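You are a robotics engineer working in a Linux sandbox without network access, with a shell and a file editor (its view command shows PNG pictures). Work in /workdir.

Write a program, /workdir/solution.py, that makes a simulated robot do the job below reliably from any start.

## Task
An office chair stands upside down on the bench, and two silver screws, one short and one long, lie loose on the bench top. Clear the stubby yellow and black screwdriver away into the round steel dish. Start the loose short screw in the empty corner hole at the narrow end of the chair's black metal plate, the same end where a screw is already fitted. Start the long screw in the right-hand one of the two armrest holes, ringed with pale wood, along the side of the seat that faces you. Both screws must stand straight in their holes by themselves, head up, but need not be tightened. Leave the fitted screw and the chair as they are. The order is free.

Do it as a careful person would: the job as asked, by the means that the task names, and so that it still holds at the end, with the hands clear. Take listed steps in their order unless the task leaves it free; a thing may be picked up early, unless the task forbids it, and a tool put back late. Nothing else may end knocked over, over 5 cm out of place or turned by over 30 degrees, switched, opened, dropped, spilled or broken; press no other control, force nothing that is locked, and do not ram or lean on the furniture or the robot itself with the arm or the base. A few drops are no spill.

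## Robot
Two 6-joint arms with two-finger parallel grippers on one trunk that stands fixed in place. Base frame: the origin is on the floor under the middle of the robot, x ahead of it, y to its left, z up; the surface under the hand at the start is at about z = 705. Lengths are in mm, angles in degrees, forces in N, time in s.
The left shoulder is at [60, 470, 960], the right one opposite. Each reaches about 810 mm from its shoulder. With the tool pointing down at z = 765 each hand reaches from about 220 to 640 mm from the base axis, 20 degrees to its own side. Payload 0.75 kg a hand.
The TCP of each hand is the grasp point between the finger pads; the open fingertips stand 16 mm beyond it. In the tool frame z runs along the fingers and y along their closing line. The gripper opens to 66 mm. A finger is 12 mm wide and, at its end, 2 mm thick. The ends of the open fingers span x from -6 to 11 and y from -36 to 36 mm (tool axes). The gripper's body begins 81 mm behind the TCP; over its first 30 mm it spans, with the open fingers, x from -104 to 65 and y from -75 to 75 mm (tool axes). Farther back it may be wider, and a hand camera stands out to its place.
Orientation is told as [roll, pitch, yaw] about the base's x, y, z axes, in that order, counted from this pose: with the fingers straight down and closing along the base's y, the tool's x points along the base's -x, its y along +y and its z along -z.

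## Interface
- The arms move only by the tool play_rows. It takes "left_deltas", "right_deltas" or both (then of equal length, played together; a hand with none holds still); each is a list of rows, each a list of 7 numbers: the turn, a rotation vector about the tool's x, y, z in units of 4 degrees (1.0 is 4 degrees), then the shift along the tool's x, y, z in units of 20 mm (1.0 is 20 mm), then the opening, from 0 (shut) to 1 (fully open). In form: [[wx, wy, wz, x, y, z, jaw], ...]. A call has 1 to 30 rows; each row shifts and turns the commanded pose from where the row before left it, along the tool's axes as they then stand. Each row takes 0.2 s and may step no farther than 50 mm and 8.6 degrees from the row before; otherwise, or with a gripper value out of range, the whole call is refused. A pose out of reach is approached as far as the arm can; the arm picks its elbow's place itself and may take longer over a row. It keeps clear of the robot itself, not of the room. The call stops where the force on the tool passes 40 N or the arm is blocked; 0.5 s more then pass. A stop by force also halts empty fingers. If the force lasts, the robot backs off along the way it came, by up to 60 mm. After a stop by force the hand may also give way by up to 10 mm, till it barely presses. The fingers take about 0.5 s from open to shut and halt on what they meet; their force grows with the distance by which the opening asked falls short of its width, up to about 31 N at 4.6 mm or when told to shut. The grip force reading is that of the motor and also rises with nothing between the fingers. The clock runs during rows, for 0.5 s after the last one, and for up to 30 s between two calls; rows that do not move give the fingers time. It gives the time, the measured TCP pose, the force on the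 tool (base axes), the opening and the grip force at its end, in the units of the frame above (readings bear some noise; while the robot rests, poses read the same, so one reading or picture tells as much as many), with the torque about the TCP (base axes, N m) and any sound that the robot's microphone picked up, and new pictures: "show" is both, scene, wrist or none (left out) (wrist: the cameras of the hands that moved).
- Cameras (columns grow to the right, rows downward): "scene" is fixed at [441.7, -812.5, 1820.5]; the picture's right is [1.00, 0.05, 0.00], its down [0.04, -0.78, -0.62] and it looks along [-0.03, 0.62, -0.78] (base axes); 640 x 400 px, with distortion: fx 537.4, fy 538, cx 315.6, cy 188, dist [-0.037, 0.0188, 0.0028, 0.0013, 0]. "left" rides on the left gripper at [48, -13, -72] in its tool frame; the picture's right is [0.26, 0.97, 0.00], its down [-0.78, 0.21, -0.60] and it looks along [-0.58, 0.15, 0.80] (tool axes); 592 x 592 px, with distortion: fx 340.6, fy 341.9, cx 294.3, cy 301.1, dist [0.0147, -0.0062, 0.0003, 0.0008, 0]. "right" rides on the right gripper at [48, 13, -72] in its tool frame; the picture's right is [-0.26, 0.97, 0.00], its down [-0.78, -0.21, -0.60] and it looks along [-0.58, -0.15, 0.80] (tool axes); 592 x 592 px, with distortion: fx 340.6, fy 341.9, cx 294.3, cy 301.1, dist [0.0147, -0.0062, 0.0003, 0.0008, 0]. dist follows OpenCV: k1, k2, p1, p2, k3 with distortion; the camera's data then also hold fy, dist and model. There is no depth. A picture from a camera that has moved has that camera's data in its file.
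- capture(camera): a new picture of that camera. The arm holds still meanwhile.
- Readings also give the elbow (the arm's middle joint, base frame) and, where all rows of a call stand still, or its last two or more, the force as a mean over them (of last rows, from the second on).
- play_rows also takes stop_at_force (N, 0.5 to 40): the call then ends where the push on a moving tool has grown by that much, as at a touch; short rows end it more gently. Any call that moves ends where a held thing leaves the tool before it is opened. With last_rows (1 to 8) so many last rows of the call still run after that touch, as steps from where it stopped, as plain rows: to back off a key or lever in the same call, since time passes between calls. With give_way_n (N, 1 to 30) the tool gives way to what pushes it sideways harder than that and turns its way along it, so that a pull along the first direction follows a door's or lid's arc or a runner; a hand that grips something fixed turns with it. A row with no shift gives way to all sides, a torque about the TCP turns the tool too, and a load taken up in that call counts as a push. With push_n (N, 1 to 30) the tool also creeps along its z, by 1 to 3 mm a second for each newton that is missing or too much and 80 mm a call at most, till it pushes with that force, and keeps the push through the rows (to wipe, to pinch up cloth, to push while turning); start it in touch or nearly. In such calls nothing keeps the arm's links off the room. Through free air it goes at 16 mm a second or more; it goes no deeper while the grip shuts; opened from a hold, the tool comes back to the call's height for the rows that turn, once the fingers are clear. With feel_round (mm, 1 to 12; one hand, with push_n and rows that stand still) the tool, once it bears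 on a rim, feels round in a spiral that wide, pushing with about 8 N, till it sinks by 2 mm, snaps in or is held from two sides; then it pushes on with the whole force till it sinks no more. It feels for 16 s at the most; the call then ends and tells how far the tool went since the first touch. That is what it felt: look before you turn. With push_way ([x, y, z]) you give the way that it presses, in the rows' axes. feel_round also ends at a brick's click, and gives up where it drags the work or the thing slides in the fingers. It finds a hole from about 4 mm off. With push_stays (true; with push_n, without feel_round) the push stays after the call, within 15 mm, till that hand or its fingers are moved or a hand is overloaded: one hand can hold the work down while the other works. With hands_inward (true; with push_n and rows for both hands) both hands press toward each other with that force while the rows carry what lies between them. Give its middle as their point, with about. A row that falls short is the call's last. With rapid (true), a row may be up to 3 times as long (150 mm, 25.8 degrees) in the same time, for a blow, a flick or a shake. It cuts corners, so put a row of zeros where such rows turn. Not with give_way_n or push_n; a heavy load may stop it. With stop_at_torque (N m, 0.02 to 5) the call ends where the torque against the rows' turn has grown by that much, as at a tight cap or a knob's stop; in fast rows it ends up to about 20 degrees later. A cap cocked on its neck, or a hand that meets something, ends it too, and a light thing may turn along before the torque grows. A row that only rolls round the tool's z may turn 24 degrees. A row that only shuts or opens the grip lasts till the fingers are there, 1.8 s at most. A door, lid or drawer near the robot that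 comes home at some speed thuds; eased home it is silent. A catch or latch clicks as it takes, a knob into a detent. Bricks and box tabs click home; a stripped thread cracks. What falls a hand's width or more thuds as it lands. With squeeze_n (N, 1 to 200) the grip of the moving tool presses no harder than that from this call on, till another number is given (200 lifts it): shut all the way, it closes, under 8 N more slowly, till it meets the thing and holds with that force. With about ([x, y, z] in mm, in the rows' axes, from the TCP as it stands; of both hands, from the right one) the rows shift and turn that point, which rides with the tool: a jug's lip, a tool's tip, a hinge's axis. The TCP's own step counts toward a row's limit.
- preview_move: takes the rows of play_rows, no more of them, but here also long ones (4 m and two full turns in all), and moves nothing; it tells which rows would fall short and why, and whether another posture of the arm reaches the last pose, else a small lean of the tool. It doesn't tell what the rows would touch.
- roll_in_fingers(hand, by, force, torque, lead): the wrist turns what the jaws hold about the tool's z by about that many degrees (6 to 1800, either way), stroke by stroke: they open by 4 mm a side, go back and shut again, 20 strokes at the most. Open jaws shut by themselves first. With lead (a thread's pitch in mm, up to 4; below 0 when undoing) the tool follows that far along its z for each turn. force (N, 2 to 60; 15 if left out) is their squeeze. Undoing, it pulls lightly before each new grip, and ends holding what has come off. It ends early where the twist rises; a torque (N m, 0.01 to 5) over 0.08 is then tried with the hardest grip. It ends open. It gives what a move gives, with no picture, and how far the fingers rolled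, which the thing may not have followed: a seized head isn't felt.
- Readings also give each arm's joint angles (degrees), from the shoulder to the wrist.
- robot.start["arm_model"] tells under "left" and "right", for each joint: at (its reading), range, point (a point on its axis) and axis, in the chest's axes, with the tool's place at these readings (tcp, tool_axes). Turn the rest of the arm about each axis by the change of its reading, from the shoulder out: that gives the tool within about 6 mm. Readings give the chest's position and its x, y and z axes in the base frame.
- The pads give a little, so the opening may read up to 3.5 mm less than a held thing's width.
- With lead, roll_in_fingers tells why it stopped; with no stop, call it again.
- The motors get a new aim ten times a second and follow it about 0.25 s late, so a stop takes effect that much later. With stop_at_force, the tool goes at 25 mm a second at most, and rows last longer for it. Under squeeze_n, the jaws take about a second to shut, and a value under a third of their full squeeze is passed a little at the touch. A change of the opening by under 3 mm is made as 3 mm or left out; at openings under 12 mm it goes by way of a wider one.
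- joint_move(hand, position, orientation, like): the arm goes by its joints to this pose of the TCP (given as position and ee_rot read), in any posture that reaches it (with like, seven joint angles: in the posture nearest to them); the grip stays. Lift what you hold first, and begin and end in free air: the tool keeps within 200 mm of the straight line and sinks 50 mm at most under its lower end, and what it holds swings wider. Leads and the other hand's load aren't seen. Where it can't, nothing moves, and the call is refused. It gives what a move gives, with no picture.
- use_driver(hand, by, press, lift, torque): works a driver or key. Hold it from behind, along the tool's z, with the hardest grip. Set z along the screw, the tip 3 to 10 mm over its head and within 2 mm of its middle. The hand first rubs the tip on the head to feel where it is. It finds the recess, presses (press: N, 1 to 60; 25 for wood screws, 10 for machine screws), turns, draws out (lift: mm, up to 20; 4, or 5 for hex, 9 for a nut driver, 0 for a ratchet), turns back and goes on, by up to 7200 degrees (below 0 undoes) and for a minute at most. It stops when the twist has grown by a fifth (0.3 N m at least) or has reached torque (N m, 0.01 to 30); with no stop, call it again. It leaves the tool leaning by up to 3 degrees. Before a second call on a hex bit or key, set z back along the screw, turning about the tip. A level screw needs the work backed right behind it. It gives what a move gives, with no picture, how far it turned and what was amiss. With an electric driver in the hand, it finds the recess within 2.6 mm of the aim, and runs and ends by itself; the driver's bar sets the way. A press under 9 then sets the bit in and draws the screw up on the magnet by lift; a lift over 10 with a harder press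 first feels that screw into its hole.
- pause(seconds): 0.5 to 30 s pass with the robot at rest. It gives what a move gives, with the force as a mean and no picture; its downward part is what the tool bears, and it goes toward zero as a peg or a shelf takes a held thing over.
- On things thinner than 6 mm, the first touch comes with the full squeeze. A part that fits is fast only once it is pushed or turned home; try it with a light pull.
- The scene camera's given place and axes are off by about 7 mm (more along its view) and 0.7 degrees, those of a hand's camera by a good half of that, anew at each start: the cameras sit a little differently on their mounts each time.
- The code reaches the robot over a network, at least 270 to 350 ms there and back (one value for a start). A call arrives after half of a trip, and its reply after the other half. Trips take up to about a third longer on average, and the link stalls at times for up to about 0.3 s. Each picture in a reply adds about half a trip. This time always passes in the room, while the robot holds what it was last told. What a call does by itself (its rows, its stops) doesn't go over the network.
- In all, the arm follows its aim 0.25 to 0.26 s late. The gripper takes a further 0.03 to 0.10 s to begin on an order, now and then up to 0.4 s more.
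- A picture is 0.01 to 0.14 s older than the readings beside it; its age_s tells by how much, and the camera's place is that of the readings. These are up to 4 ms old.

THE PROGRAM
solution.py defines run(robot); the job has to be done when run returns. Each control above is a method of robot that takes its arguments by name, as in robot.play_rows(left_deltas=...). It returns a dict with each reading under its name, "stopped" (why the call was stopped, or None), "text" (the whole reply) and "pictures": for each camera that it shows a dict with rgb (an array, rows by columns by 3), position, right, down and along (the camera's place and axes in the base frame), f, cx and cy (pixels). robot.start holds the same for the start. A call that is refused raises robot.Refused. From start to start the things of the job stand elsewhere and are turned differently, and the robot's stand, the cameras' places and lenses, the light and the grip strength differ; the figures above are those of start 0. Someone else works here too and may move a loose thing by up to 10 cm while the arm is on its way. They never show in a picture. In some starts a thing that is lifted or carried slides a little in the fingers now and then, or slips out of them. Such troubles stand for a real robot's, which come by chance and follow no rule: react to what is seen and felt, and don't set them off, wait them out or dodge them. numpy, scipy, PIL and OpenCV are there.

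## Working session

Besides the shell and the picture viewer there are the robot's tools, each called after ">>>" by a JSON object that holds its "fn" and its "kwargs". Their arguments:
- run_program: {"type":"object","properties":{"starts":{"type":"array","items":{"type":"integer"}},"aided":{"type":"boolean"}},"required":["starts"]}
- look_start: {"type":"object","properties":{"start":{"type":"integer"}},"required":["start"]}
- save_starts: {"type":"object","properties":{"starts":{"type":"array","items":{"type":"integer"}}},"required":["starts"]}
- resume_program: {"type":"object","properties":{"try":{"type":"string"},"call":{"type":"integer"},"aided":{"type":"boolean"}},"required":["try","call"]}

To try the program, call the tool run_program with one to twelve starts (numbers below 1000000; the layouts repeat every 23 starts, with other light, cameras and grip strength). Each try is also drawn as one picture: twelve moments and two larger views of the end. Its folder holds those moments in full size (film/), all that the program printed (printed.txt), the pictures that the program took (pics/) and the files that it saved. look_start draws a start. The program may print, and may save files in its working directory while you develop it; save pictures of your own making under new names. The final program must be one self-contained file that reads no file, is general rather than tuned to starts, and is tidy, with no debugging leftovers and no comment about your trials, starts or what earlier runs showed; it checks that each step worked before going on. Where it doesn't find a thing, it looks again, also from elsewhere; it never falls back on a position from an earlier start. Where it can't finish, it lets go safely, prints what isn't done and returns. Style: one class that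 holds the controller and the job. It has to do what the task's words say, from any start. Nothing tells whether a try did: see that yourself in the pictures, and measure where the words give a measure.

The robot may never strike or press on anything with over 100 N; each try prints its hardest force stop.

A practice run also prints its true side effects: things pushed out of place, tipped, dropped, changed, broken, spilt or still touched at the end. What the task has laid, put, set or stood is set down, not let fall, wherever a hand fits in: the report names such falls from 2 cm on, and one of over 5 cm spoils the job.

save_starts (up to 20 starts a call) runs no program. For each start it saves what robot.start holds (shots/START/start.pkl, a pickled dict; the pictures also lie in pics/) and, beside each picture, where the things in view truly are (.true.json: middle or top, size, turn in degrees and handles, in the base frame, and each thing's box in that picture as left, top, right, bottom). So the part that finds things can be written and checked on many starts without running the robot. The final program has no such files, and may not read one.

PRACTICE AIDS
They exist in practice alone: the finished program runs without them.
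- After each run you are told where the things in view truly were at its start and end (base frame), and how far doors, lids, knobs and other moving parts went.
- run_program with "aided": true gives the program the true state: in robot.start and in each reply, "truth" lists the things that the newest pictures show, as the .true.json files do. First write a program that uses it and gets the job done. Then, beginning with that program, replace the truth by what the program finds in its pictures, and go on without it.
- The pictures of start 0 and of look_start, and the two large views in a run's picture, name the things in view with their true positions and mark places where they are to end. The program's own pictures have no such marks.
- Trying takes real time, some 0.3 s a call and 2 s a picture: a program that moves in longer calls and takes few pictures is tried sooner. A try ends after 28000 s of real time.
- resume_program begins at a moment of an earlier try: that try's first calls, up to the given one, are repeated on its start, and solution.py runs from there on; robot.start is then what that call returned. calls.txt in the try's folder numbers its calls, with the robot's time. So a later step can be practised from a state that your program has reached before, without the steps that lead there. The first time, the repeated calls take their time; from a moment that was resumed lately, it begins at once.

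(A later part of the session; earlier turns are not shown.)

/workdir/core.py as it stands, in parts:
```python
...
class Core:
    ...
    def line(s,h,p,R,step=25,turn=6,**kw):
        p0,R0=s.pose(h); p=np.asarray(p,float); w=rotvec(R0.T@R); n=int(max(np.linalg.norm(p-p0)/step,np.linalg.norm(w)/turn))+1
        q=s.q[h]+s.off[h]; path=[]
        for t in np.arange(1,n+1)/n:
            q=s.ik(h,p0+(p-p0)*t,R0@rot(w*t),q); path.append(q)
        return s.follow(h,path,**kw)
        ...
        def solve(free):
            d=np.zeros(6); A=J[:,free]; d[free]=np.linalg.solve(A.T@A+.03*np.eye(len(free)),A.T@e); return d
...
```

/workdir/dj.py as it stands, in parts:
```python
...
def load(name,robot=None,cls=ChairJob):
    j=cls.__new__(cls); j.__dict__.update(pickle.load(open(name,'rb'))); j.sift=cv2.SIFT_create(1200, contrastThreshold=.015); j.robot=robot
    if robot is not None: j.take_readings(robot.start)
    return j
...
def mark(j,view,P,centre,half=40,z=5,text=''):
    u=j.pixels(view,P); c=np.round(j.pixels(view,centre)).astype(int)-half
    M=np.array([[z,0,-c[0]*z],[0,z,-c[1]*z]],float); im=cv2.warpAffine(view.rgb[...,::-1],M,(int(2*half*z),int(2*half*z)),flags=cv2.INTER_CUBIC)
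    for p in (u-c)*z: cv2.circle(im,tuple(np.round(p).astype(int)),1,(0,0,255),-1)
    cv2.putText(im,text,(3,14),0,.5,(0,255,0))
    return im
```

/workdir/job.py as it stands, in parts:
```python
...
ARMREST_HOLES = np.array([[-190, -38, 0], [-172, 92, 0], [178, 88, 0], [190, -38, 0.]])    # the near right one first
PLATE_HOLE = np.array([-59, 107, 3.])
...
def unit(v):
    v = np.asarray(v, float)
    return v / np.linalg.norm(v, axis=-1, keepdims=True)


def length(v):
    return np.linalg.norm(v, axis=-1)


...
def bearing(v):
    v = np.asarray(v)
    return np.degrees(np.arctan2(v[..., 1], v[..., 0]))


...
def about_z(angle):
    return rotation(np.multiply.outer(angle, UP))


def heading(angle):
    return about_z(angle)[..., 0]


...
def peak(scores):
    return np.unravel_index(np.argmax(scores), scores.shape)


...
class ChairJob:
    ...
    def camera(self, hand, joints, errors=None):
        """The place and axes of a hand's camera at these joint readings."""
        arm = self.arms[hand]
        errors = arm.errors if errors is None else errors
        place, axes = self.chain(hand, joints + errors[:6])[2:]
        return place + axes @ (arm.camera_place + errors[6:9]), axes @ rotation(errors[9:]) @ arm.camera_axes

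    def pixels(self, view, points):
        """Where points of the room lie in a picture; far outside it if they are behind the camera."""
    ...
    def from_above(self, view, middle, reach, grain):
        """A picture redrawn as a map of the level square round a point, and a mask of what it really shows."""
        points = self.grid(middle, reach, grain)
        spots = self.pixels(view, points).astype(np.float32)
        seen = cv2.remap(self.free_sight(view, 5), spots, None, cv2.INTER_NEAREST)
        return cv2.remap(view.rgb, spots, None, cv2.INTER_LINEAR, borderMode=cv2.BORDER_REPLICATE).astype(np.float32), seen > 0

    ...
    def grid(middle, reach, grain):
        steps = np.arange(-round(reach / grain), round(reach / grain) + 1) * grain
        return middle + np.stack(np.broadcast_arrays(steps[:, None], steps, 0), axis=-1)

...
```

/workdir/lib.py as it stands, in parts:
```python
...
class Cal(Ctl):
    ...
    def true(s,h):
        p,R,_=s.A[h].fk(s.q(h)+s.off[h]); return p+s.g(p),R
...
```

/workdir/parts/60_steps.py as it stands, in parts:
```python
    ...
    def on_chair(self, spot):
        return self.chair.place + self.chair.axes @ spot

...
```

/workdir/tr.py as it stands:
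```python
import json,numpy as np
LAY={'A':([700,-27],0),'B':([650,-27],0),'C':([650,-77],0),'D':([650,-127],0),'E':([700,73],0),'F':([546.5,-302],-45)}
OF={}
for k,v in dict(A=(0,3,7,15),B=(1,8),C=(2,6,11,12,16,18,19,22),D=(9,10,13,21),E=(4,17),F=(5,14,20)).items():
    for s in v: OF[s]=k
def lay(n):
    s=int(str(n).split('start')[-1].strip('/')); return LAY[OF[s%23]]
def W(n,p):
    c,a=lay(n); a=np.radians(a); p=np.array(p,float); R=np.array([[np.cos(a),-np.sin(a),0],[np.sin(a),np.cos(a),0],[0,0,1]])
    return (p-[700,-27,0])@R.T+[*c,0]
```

View /workdir/m.png

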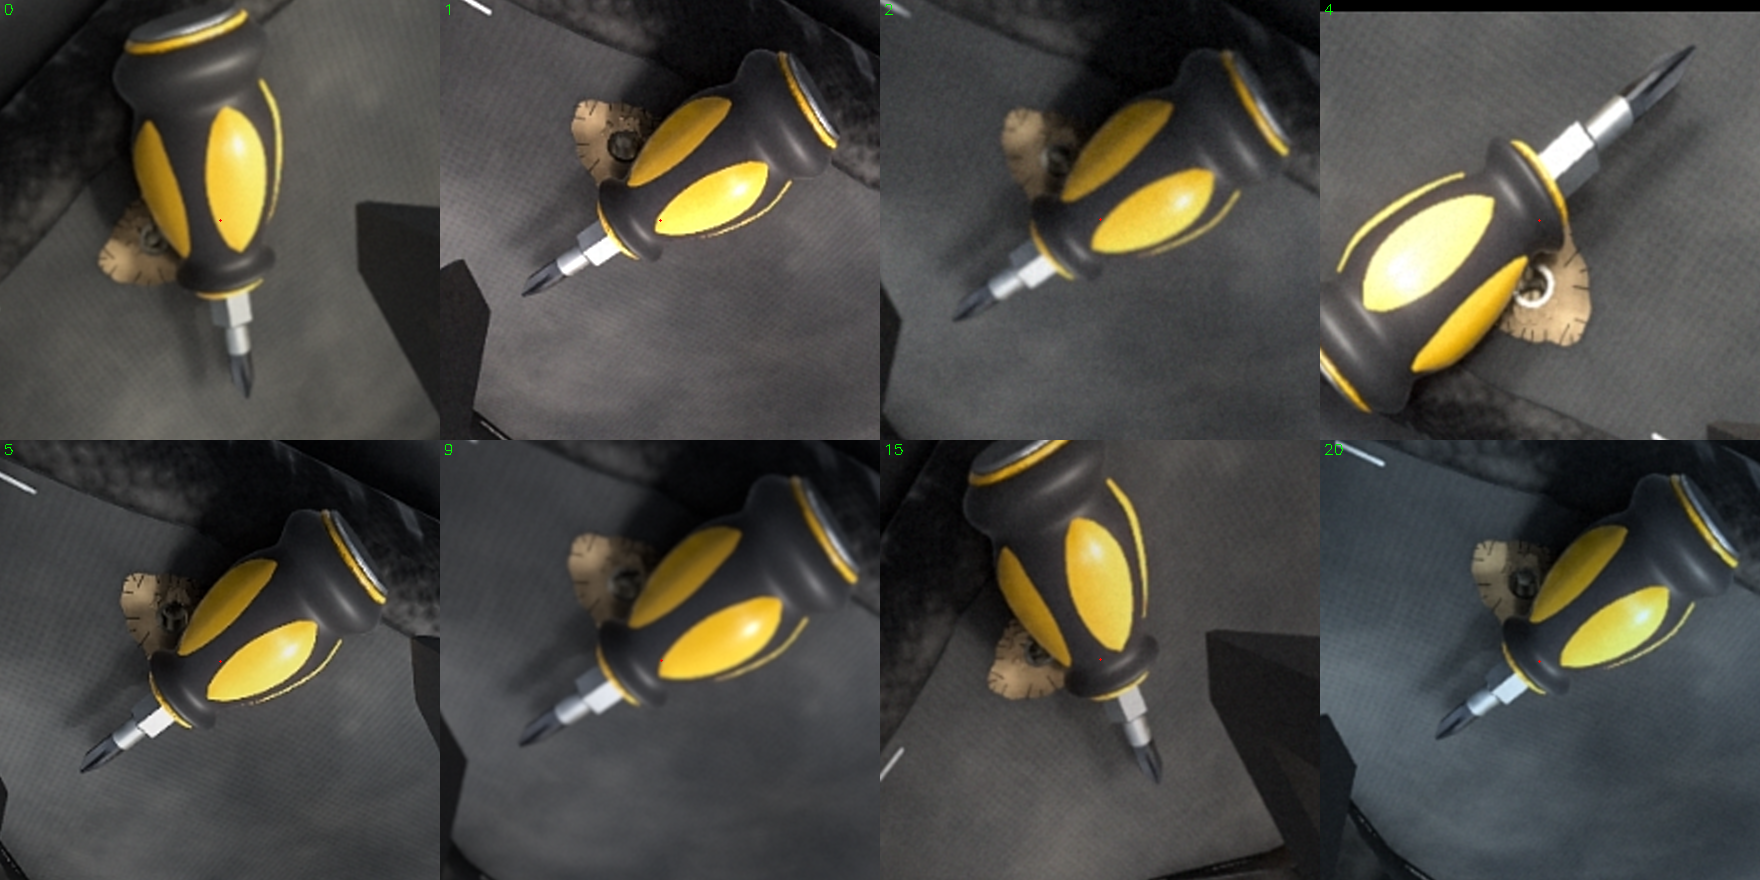

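```bash
cd /workdir && python - <<'E'
import json
d=json.load(open('shots/0/pics/000_scene.true.json'))
for t in (d if isinstance(d,list) else d.get('things',d)):
    if 'stubby' in str(t) or 'dish' in str(t): print(t)
E
cat > t8.py <<'E'
from dj import *
from tr import W,lay
ims=[]
for s in (0,1,4,5,15,20):
    j=load(f'runs/028_start{s}/state.pkl')
    P=W(f'028_start{s}',np.array([515,-56,801.]))
    v=j.views[17]; a=-17+lay(s)[1]
    c=j.camera(v.hand,v.joints)[0]; ax=heading(a); ac=unit(np.cross(ax,P-c))
    g=np.arange(-60,60,.2); h=np.arange(-25,25,.2)
    pts=P+g[None,:,None]*ax+h[:,None,None]*ac
    im=cv2.remap(v.rgb[...,::-1].copy(),j.pixels(v,pts).astype(np.float32),None,cv2.INTER_CUBIC)
    for k in range(0,600,50): cv2.line(im,(k,0),(k,12),(0,255,0)); cv2.putText(im,str(k//5-60),(k+2,22),0,.35,(0,255,0))
    for k in range(25,250,50): cv2.line(im,(0,k),(12,k),(0,255,0))
    cv2.putText(im,'%d el along %.0f'%(s,np.degrees(np.arcsin(unit(P-c)@ax))),(20,240),0,.5,(0,255,0))
    ims.append(im)
cv2.imwrite('m.png',np.hstack([np.vstack(ims[:3]),np.vstack(ims[3:])]))
E
python t8.py
```

```text
{'name': 'stubby screwdriver', 'centre': [515.0, -56.0, 801.0], 'size': [31.0, 31.0, 98.0], 'yaw': -17.0, 'tilt': 90, 'foot_top_z': [785.0, 816.0], 'box': [338, 191, 377, 213]}
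{'name': 'screw dish', 'centre': [298.0, -227.0, 718.0], 'size': [138.0, 138.0, 26.0], 'yaw': 56.0, 'tilt': 0, 'foot_top_z': [705.0, 731.0], 'box': [232, 255, 292, 310]}
```

View /workdir/m.png

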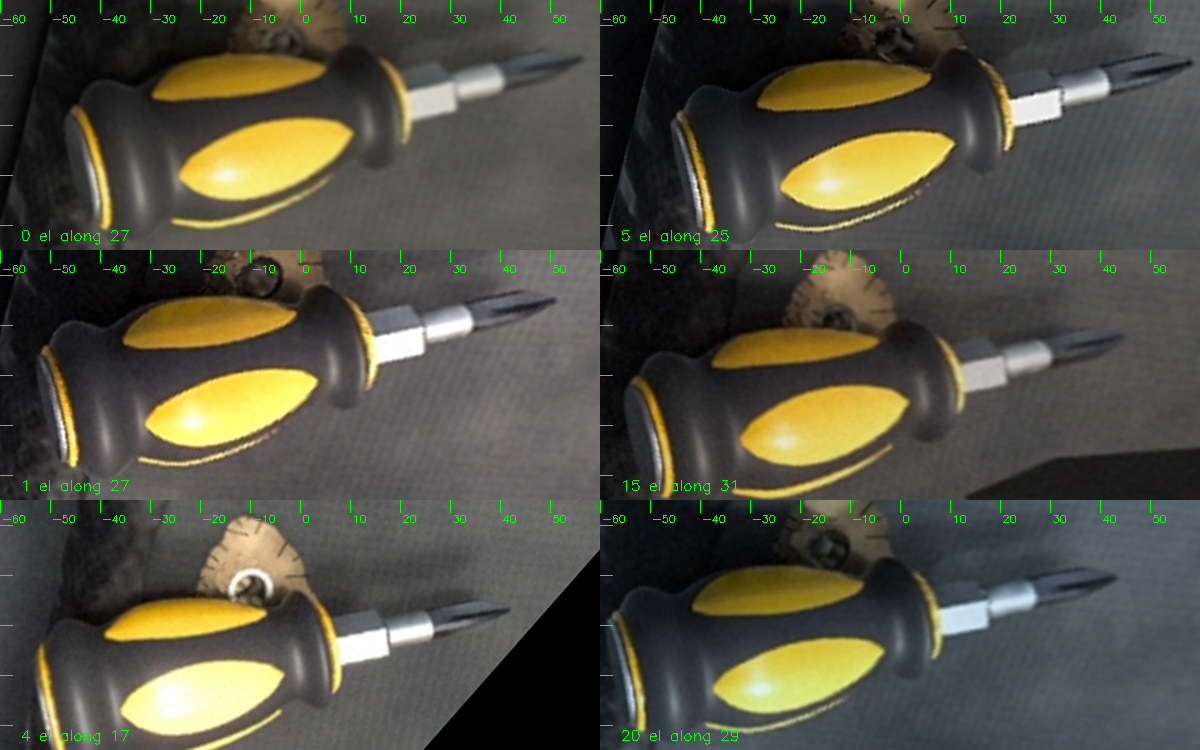

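```bash
cd /workdir && cat runs/028_start20/calls.txt | cut -c1-150 | sed -n 28,70p; python - <<'E'
import glob,cv2,numpy as np
rows=[]
for s in (20,2,5):
    f=sorted(glob.glob(f'runs/028_start{s}/pics/*.png'))
    f=[x for x in f if 'scene' not in x][16:21]
    print(f)
    rows.append(np.hstack([cv2.resize(cv2.imread(x),(360,360),interpolation=cv2.INTER_AREA) for x in f]))
cv2.imwrite('m.png',np.vstack(rows))
E
```

```text
28 70.2 s play_rows
29 75.4 s play_rows
30 76.4 s play_rows
31 82.6 s play_rows
32 83.6 s play_rows
33 91.6 s play_rows
34 98.0 s play_rows
35 99.1 s play_rows
36 108.2 s play_rows
37 109.2 s play_rows
38 110.3 s play_rows
39 116.6 s play_rows
40 117.7 s play_rows
41 122.1 s play_rows
42 124.3 s play_rows
43 126.0 s play_rows
44 127.0 s play_rows
45 129.2 s play_rows
46 130.2 s play_rows
47 131.3 s play_rows
48 132.3 s play_rows
49 133.4 s play_rows
50 135.2 s play_rows
51 137.9 s play_rows
52 144.7 s play_rows
53 148.2 s play_rows
54 149.3 s play_rows
55 152.4 s play_rows
56 153.5 s play_rows
57 154.5 s play_rows
58 155.6 s play_rows
59 156.6 s play_rows
60 157.7 s play_rows
61 158.8 s play_rows
62 160.6 s play_rows
63 163.3 s play_rows
64 165.2 s play_rows
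65 166.2 s play_rows
66 170.5 s play_rows
67 171.6 s play_rows
68 178.7 s play_rows
69 179.8 s play_rows
70 188.2 s play_rows
['runs/028_start20/pics/054_right.png', 'runs/028_start20/pics/057_right.png', 'runs/028_start20/pics/062_right.png', 'runs/028_start20/pics/074_right.png', 'runs/028_start20/pics/087_right.png']
['runs/028_start2/pics/053_right.png', 'runs/028_start2/pics/056_right.png', 'runs/028_start2/pics/061_right.png', 'runs/028_start2/pics/071_right.png', 'runs/028_start2/pics/080_right.png']
['runs/028_start5/pics/054_right.png', 'runs/028_start5/pics/057_right.png', 'runs/028_start5/pics/062_right.png', 'runs/028_start5/pics/073_right.png', 'runs/028_start5/pics/083_right.png']
```

View /workdir/m.png

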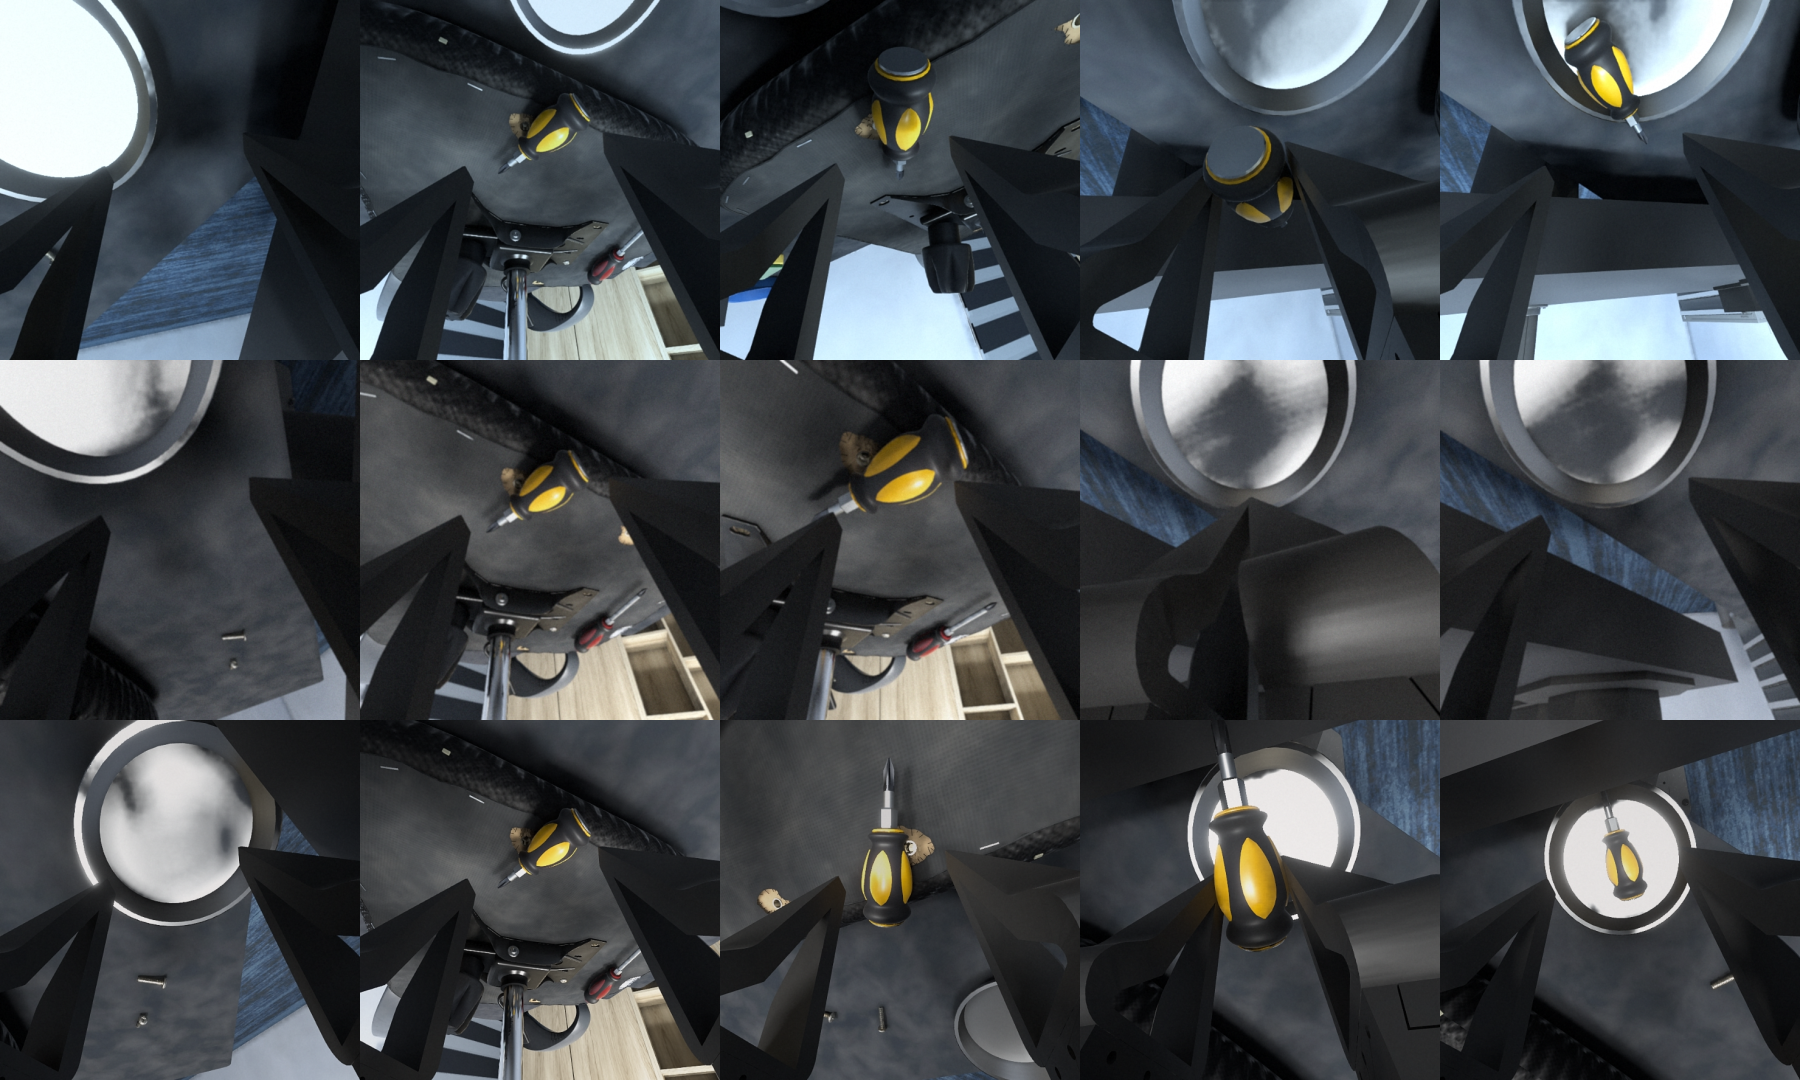

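```bash
cd /workdir && sed -n 1,16p runs/028_start5/log.txt | cut -c1-250; ls runs/028_start5/film; python - <<'E'
import json
for n in ('073','083'):
    d=json.load(open(f'/workdir/runs/028_start5/pics/{n}_right.json')); print({k:d[k] for k in ('position','right','down','along')})
E
```

```text
legs 29 0.3190371764451275
dish namespace(place=array([224., -44., 705.]), score=np.float32(0.50326854))
dish namespace(place=array([222., -44., 705.]), score=np.float32(0.45772573))
driver [ 382.39 -193.53  785.  ] 300 3.1860042
driver [ 382.39 -189.53  785.  ] 300 2.4775567
namespace(hand='right', index=np.int64(3), place=array([ 375.29, -178.74,  805.93]), axes=array([[ 0.41, -0.86,  0.31],
       [-0.82, -0.5 , -0.29],
       [ 0.4 , -0.14, -0.9 ]]), entry=array([ 54.09,  22.05,  96.61, -27.36,  67.04, -52.09]), cost=np.float64(3.8505014057564764)) namespace(hand='right', index=np.int64(62), place=array([234.9 , -44.  , 730.98]), axes=array([[-0.91,  0.  , -0.41],
       [-0.  ,  1.  ,  0.  ],
       [ 0.41,  0.  , -0.91]]), entry=array([58.97, 40.14, 80.38, 21.31, 73.54, 50.33]), cost=np.float64(0.052719020382312465))
True
driver [ 384.39 -191.53  785.  ] 300 2.0308824
True [-0.88 -1.    0.14]
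30.8
True 30.4
dish namespace(place=array([230., -44., 705.]), score=np.float32(0.4084079))
00_0s.png
01_18s.png
02_30s.png
03_47s.png
04_68s.png
05_90s.png
06_106s.png
07_126s.png
08_150s.png
09_181s.png
10_214s.png
11_256s.png
{'position': [225.2, -37.9, 892.8], 'right': [0.1199, 0.9898, -0.0764], 'down': [0.9555, -0.0942, 0.2795], 'along': [0.2695, -0.1064, -0.9571]}
{'position': [219.8, -32.0, 909.1], 'right': [0.1692, 0.9848, -0.0388], 'down': [0.9609, -0.1561, 0.2287], 'along': [0.2192, -0.076, -0.9727]}
```

View /workdir/runs/028_start5/film.png

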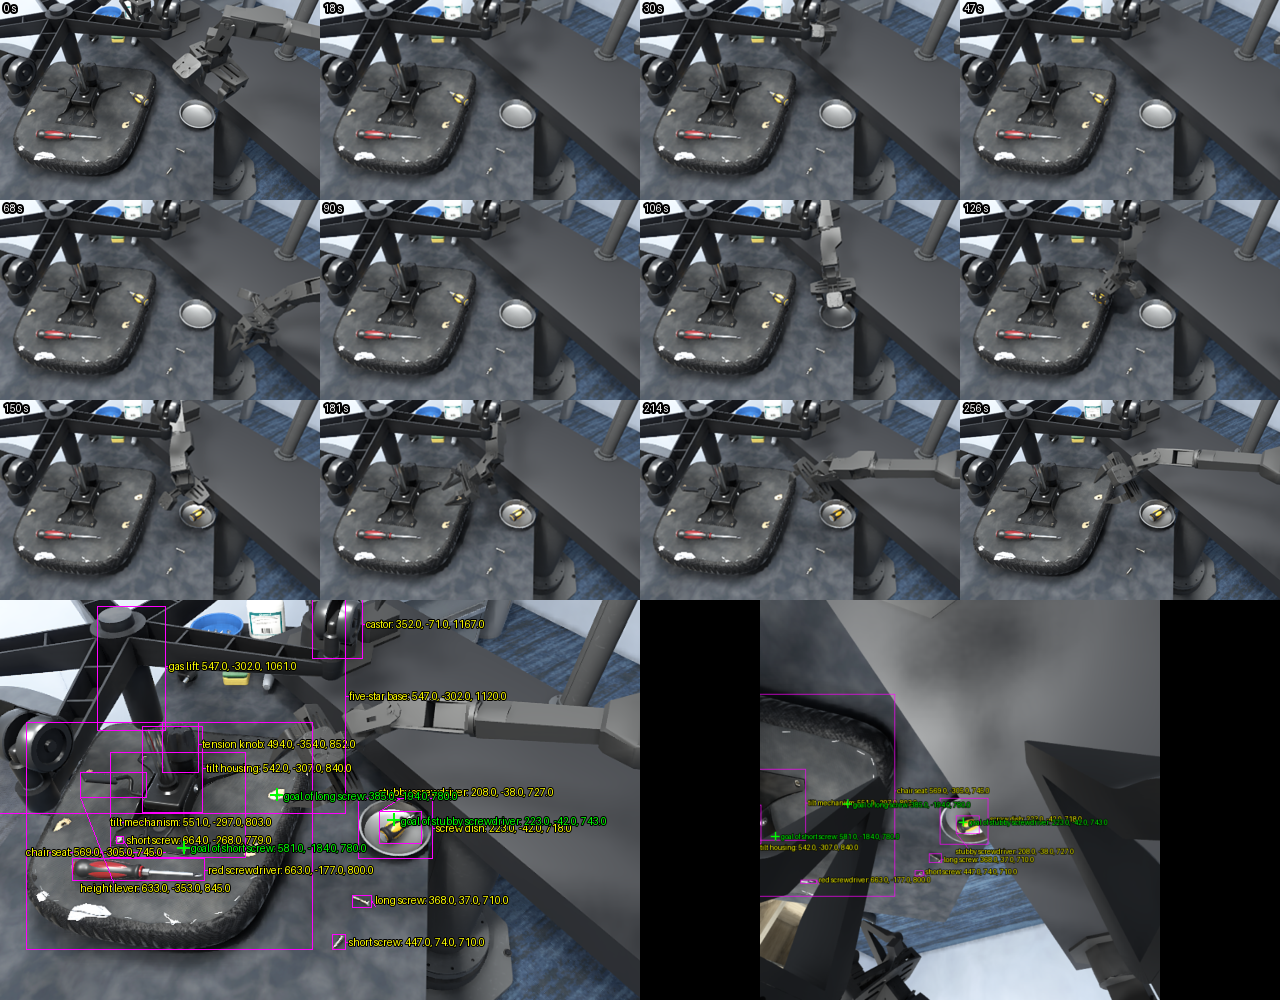

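```bash
cd /workdir && cat > t9.py <<'E'
from dj import *
from tr import W,lay
tag=bool(int(sys.argv[1]))
rows=[]
for s in (0,1,2,5,9,15,20):
    j=load(f'runs/028_start{s}/state.pkl')
    P=W(f'028_start{s}',np.array([641,80,788.] if tag else [510,-65,785.]))
    ims=[]
    for v in j.views:
        if getattr(v,'tag',None)==tag:
            c=j.camera(v.hand,v.joints)[0]; d=length(P-c); half=int(round(22*340/d))
            im=mark(j,v,P[None],P,half,120/half,'%d %s el%.0f az%.0f'%(s,v.hand[0],np.degrees(np.arcsin(unit(c-P)[2])),bearing(P-c)-lay(s)[1]))
            ims.append(cv2.resize(im,(240,240)))
    ims+= [np.zeros((240,240,3),np.uint8)]*(6-len(ims))
    rows.append(np.hstack(ims))
cv2.imwrite('m.png',np.vstack(rows))
E
python t9.py 1
```

```text
(no output)
```

View /workdir/m.png

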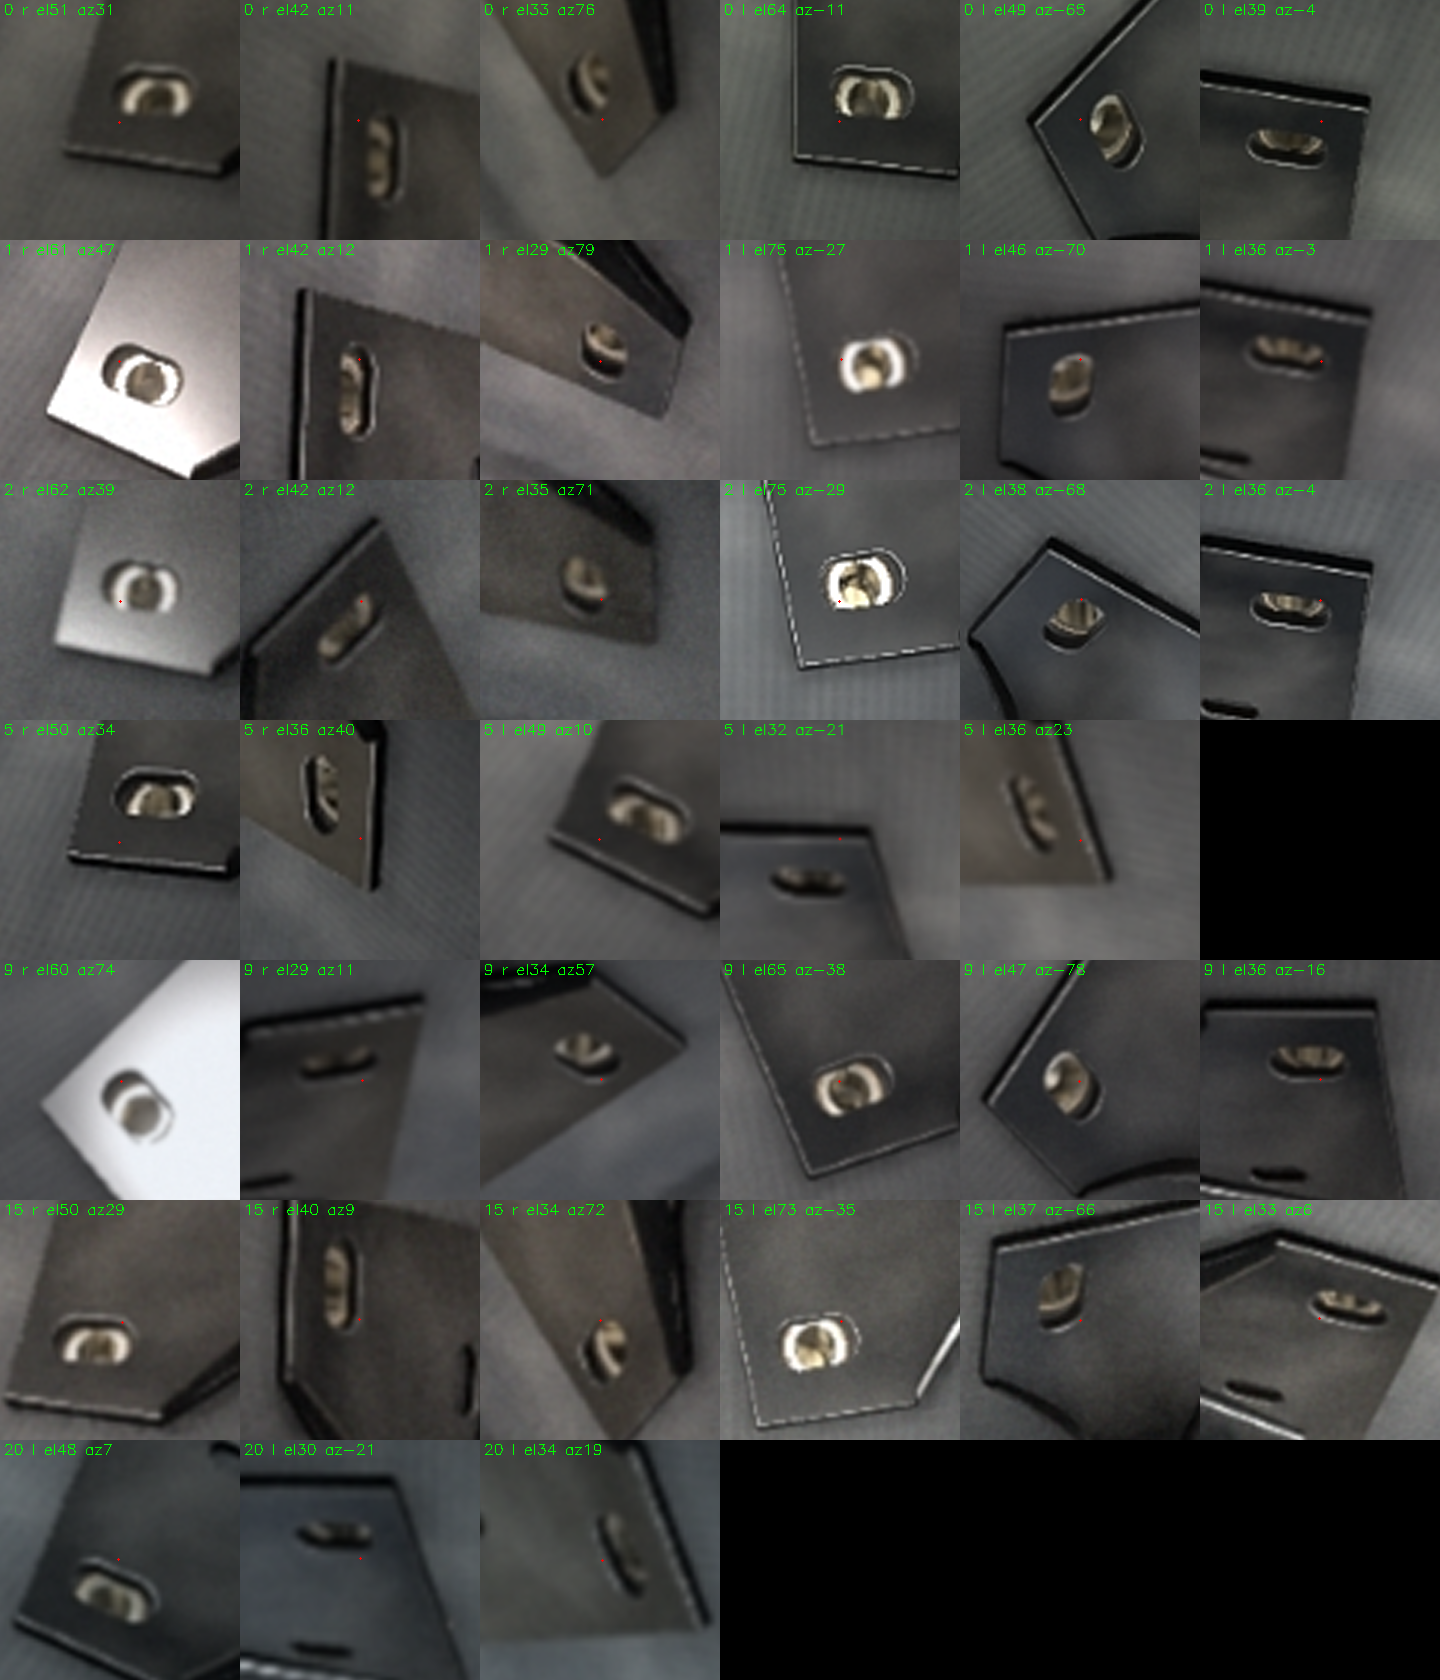

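```bash
cd /workdir && python t9.py 0
```

```text
(no output)
```

View /workdir/m.png

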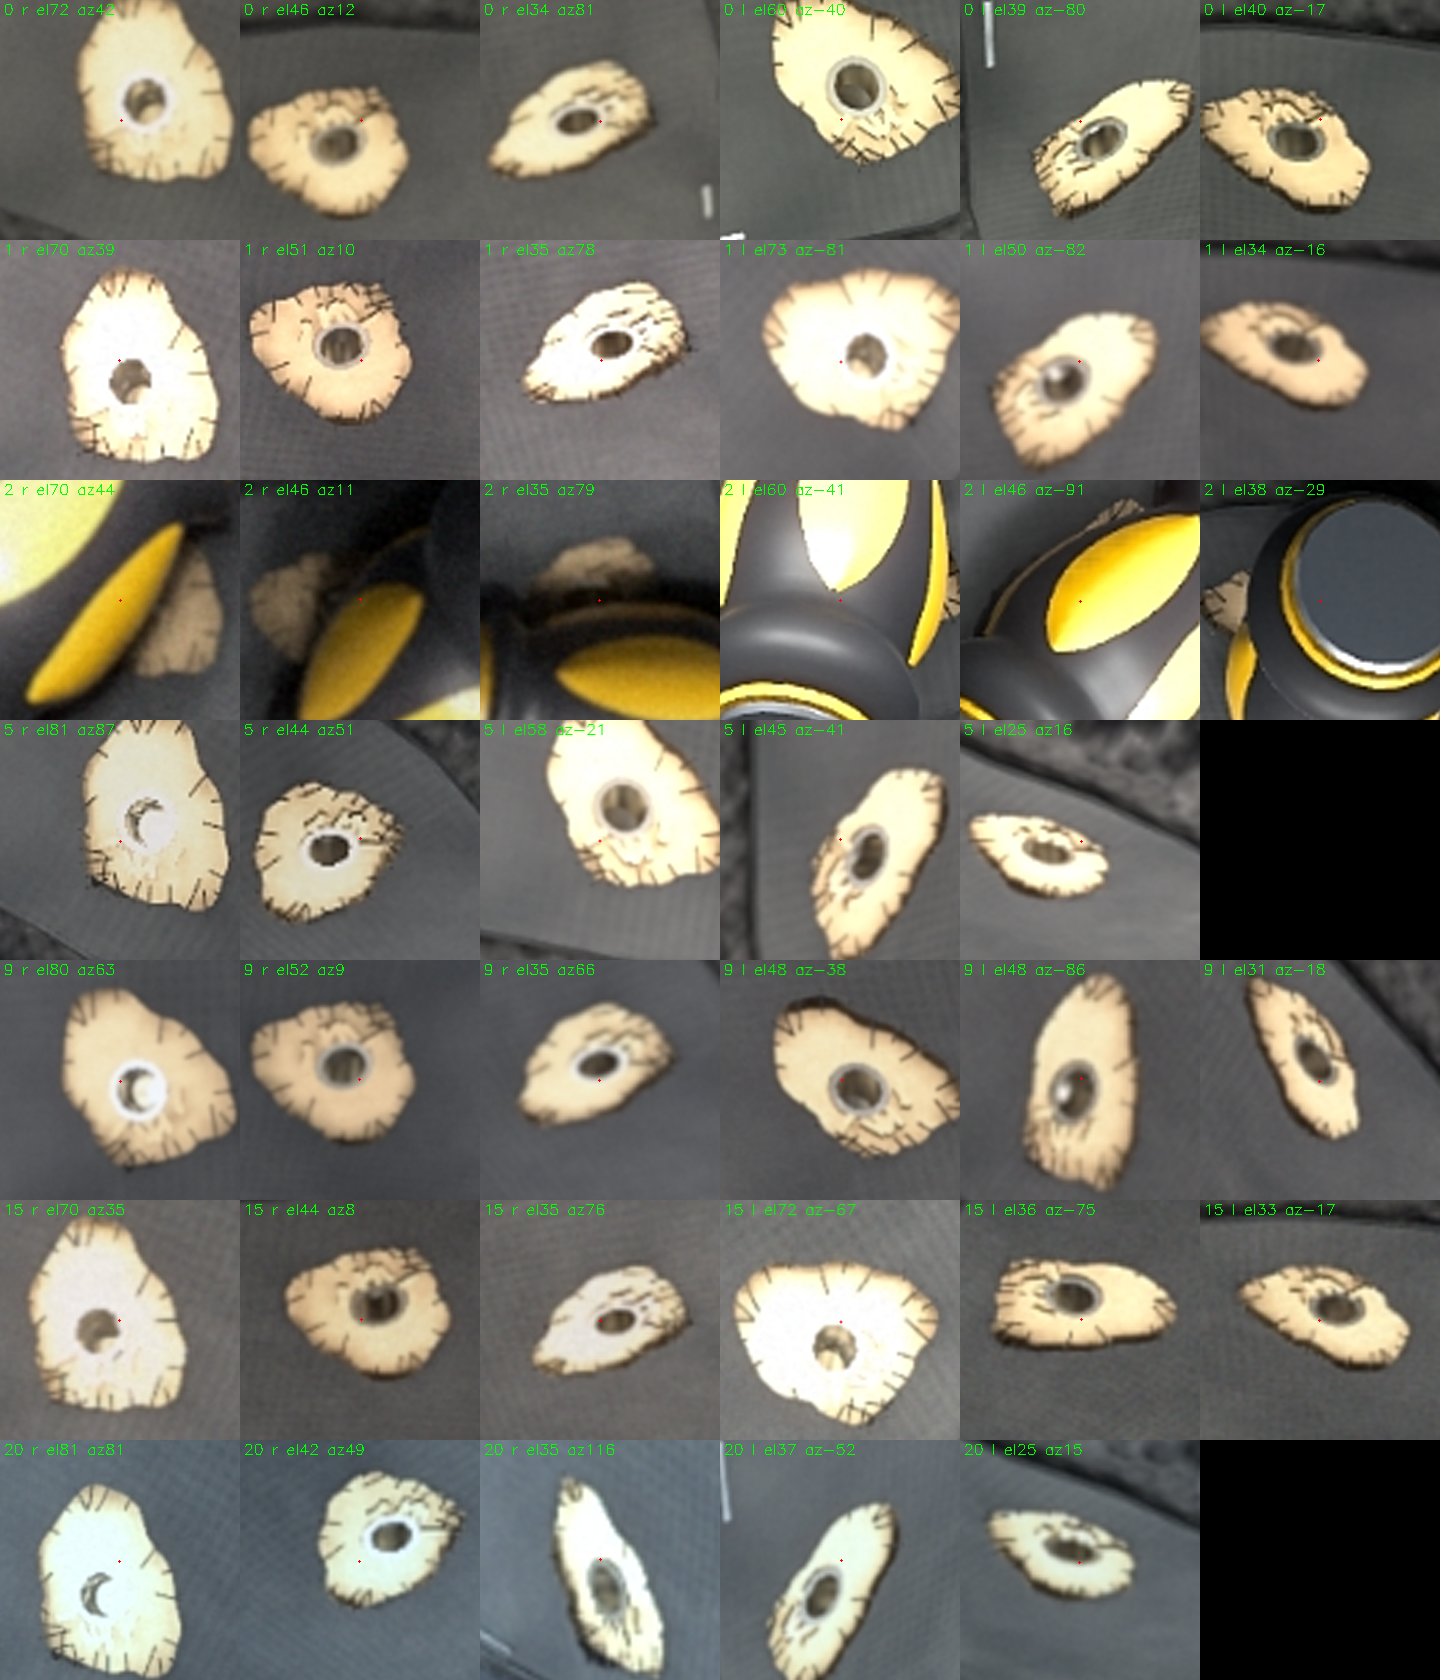

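```bash
cd /workdir && cat > t10.py <<'E'
from dj import *
from tr import W,lay
G=dict(half=3.,r=4.,depth=3.,ring=5.,bore=3.5,off=0.,blur=1.,bev=.4,turn=0.)
def regions(self,kind,spots,drift,G):
    if kind=='armrest':
        return [length(spots)<r for r in (3.5,5)]+[(length(spots)<3.5)&(length(spots+5*drift)<3.5)], length(spots)<8
    ax=(self.chair.axes@about_z(G['turn']))[:2,:2]
    def slot(u): return length(np.maximum(np.abs(u@ax)-[0,G['half']],0))-G['r']
    low=spots+G['depth']*drift
    bottom=(slot(spots)<0)&(slot(low)<0)
    low=low-ax[:,1]*G['off']
    return [slot(spots)<G['bev'],slot(spots)<-G['bev'],bottom,bottom&(length(low)<G['ring']),bottom&(length(low)<G['bore'])], slot(spots)<3
def hole_scores(self,view,kind,near,reach,G=G,grain=.25):
    sight=near-self.camera(view.hand,view.joints)[0]
    spots=self.grid(np.zeros(3),11,grain)[...,:2]
    masks,window=regions(self,kind,spots,sight[:2]/-sight[2],G)
    J=(self.pixels(view,near+np.eye(3)[:2])-self.pixels(view,near))
    k=np.exp(-.5*(length(self.grid(np.zeros(3),4,grain)[...,:2]@J)/G['blur'])**2); k/=k.sum()
    basis=[np.ones(window.shape),spots[...,0],spots[...,1]]+[cv2.filter2D(np.float64(m),-1,k) for m in masks]
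    B=np.array([b[window] for b in basis]).T
    Q,R=np.linalg.qr(B); keep=np.abs(np.diag(R))>.3
    pic,seen=self.from_above(view,near,reach+11,grain)
    pic=np.log(np.float64(pic)+25); n=window.sum()
    def corr(im,w):
        K=np.zeros(window.shape); K[window]=w
        return cv2.filter2D(im,-1,K)
    parts=np.array([(corr(pic,q)**2).sum(-1) for q in Q.T[keep]])
    total=corr((pic**2).sum(-1),1)-parts[:3].sum(0)
    score=parts[3:].sum(0)/(total+3*n*.04**2)
    m=int(11/grain)
    return self.grid(near,reach,grain),score[m:-m,m:-m]
def tri(C,D):
    A=np.eye(3)-D[:,:,None]*D[:,None,:]; X=np.linalg.solve(A.sum(0),np.einsum('nij,nj->i',A,C))
    return X,length(np.einsum('nij,nj->ni',A,X-C))
if __name__=='__main__':
  tag=bool(int(sys.argv[1])); kind='plate' if tag else 'armrest'; rows=[]
  for s in (0,1,2,5,9,15,20):
    j=load(f'runs/028_start{s}/state.pkl')
    P=W(f'028_start{s}',np.array([641,80,788.] if tag else [510,-65,785.]))
    C=[];D=[];S=[];ims=[]
    for v in j.views:
        if getattr(v,'tag',None)==tag:
            pts,sc=hole_scores(j,v,kind,P,25); X=pts[peak(sc)]
            c=j.camera(v.hand,v.joints)[0]; C.append(c); D.append(unit(X-c)); S.append((sc.max(),sc[length(pts-X)>5].max()))
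            half=int(round(16*340/length(X-c)))
            t=np.arange(0,360,15); o=X+3.5*heading(t) if not tag else X+(4*heading(t)+3*np.sign(np.sin(np.radians(t+1)))[:,None]*[0,1,0])@j.chair.axes.T
            ims.append(cv2.resize(mark(j,v,o,X,half,120/half,'%d %.2f %.2f'%(s,*S[-1])),(240,240)))
    X,r=tri(np.array(C),np.array(D)); print(s,X-P,r,j.chair.heading,j.on_chair(PLATE_HOLE if tag else ARMREST_HOLES[0])-X)
    ims+= [np.zeros((240,240,3),np.uint8)]*(6-len(ims)); rows.append(np.hstack(ims))
  cv2.imwrite('m.png',np.vstack(rows))
E
time python t10.py 0; python t10.py 1
```

```text
0 [ 3.15 -3.95  1.74] [0.52 0.16 0.19 0.14 0.35 0.2 ] -1 [ 0.22 -4.73 -1.74]
1 [-2.99 -3.26  0.34] [1.61 0.34 0.14 1.08 0.66 0.52] -1 [-0.65 -5.42 -0.34]
2 [ 6.76 -3.96 10.53] [10.75  6.15  3.96  7.53  8.37 17.7 ] -1 [ -7.39  -2.72 -10.53]
5 [ 0.   -5.81  1.77] [0.72 0.43 0.33 0.3  0.31] -49 [-8.61  3.8  -1.77]
9 [-1.92 -2.55 -1.33] [1.12 0.08 0.63 0.53 1.13 0.26] -1 [-1.71 -5.13  1.33]
15 [-1.79  3.4  -0.85] [1.1  0.27 0.2  0.18 0.89 0.01] 0 [-6.21 -6.4   0.85]
20 [-5.08  3.37  1.  ] [1.23 2.35 1.86 1.   2.02] -45 [-8.42  1.63 -1.  ]
0 [ 4.32 -5.16  2.37] [0.26 0.23 0.66 0.33 0.62 0.23] -1 [ 1.55 -5.82 -2.37]
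1 [-1.41 -4.99  1.71] [0.15 0.53 1.55 0.34 0.45 0.83] -1 [ 0.29 -6.   -1.71]
2 [ 2.02 -4.29  1.76] [0.8  0.39 0.57 0.42 0.83 0.49] -1 [-0.14 -4.7  -1.76]
5 [ 0.28 -8.62  3.32] [0.33 0.26 0.54 0.54 0.55] -49 [-8.67 -7.03 -3.32]
9 [-0.26 -2.83 -2.49] [1.02 1.72 0.25 0.31 0.74 0.59] -1 [-0.86 -7.16  2.49]
15 [-3.1   4.65 -0.72] [0.12 0.06 0.45 0.79 0.27 0.05] 0 [-4.9  -7.65  0.72]
20 [-7.03  5.07  2.64] [0.47 0.62 0.25] -45 [-6.47 -0.07 -2.64]
real	0m3.069s
user	0m5.706s
sys	0m0.220s
```

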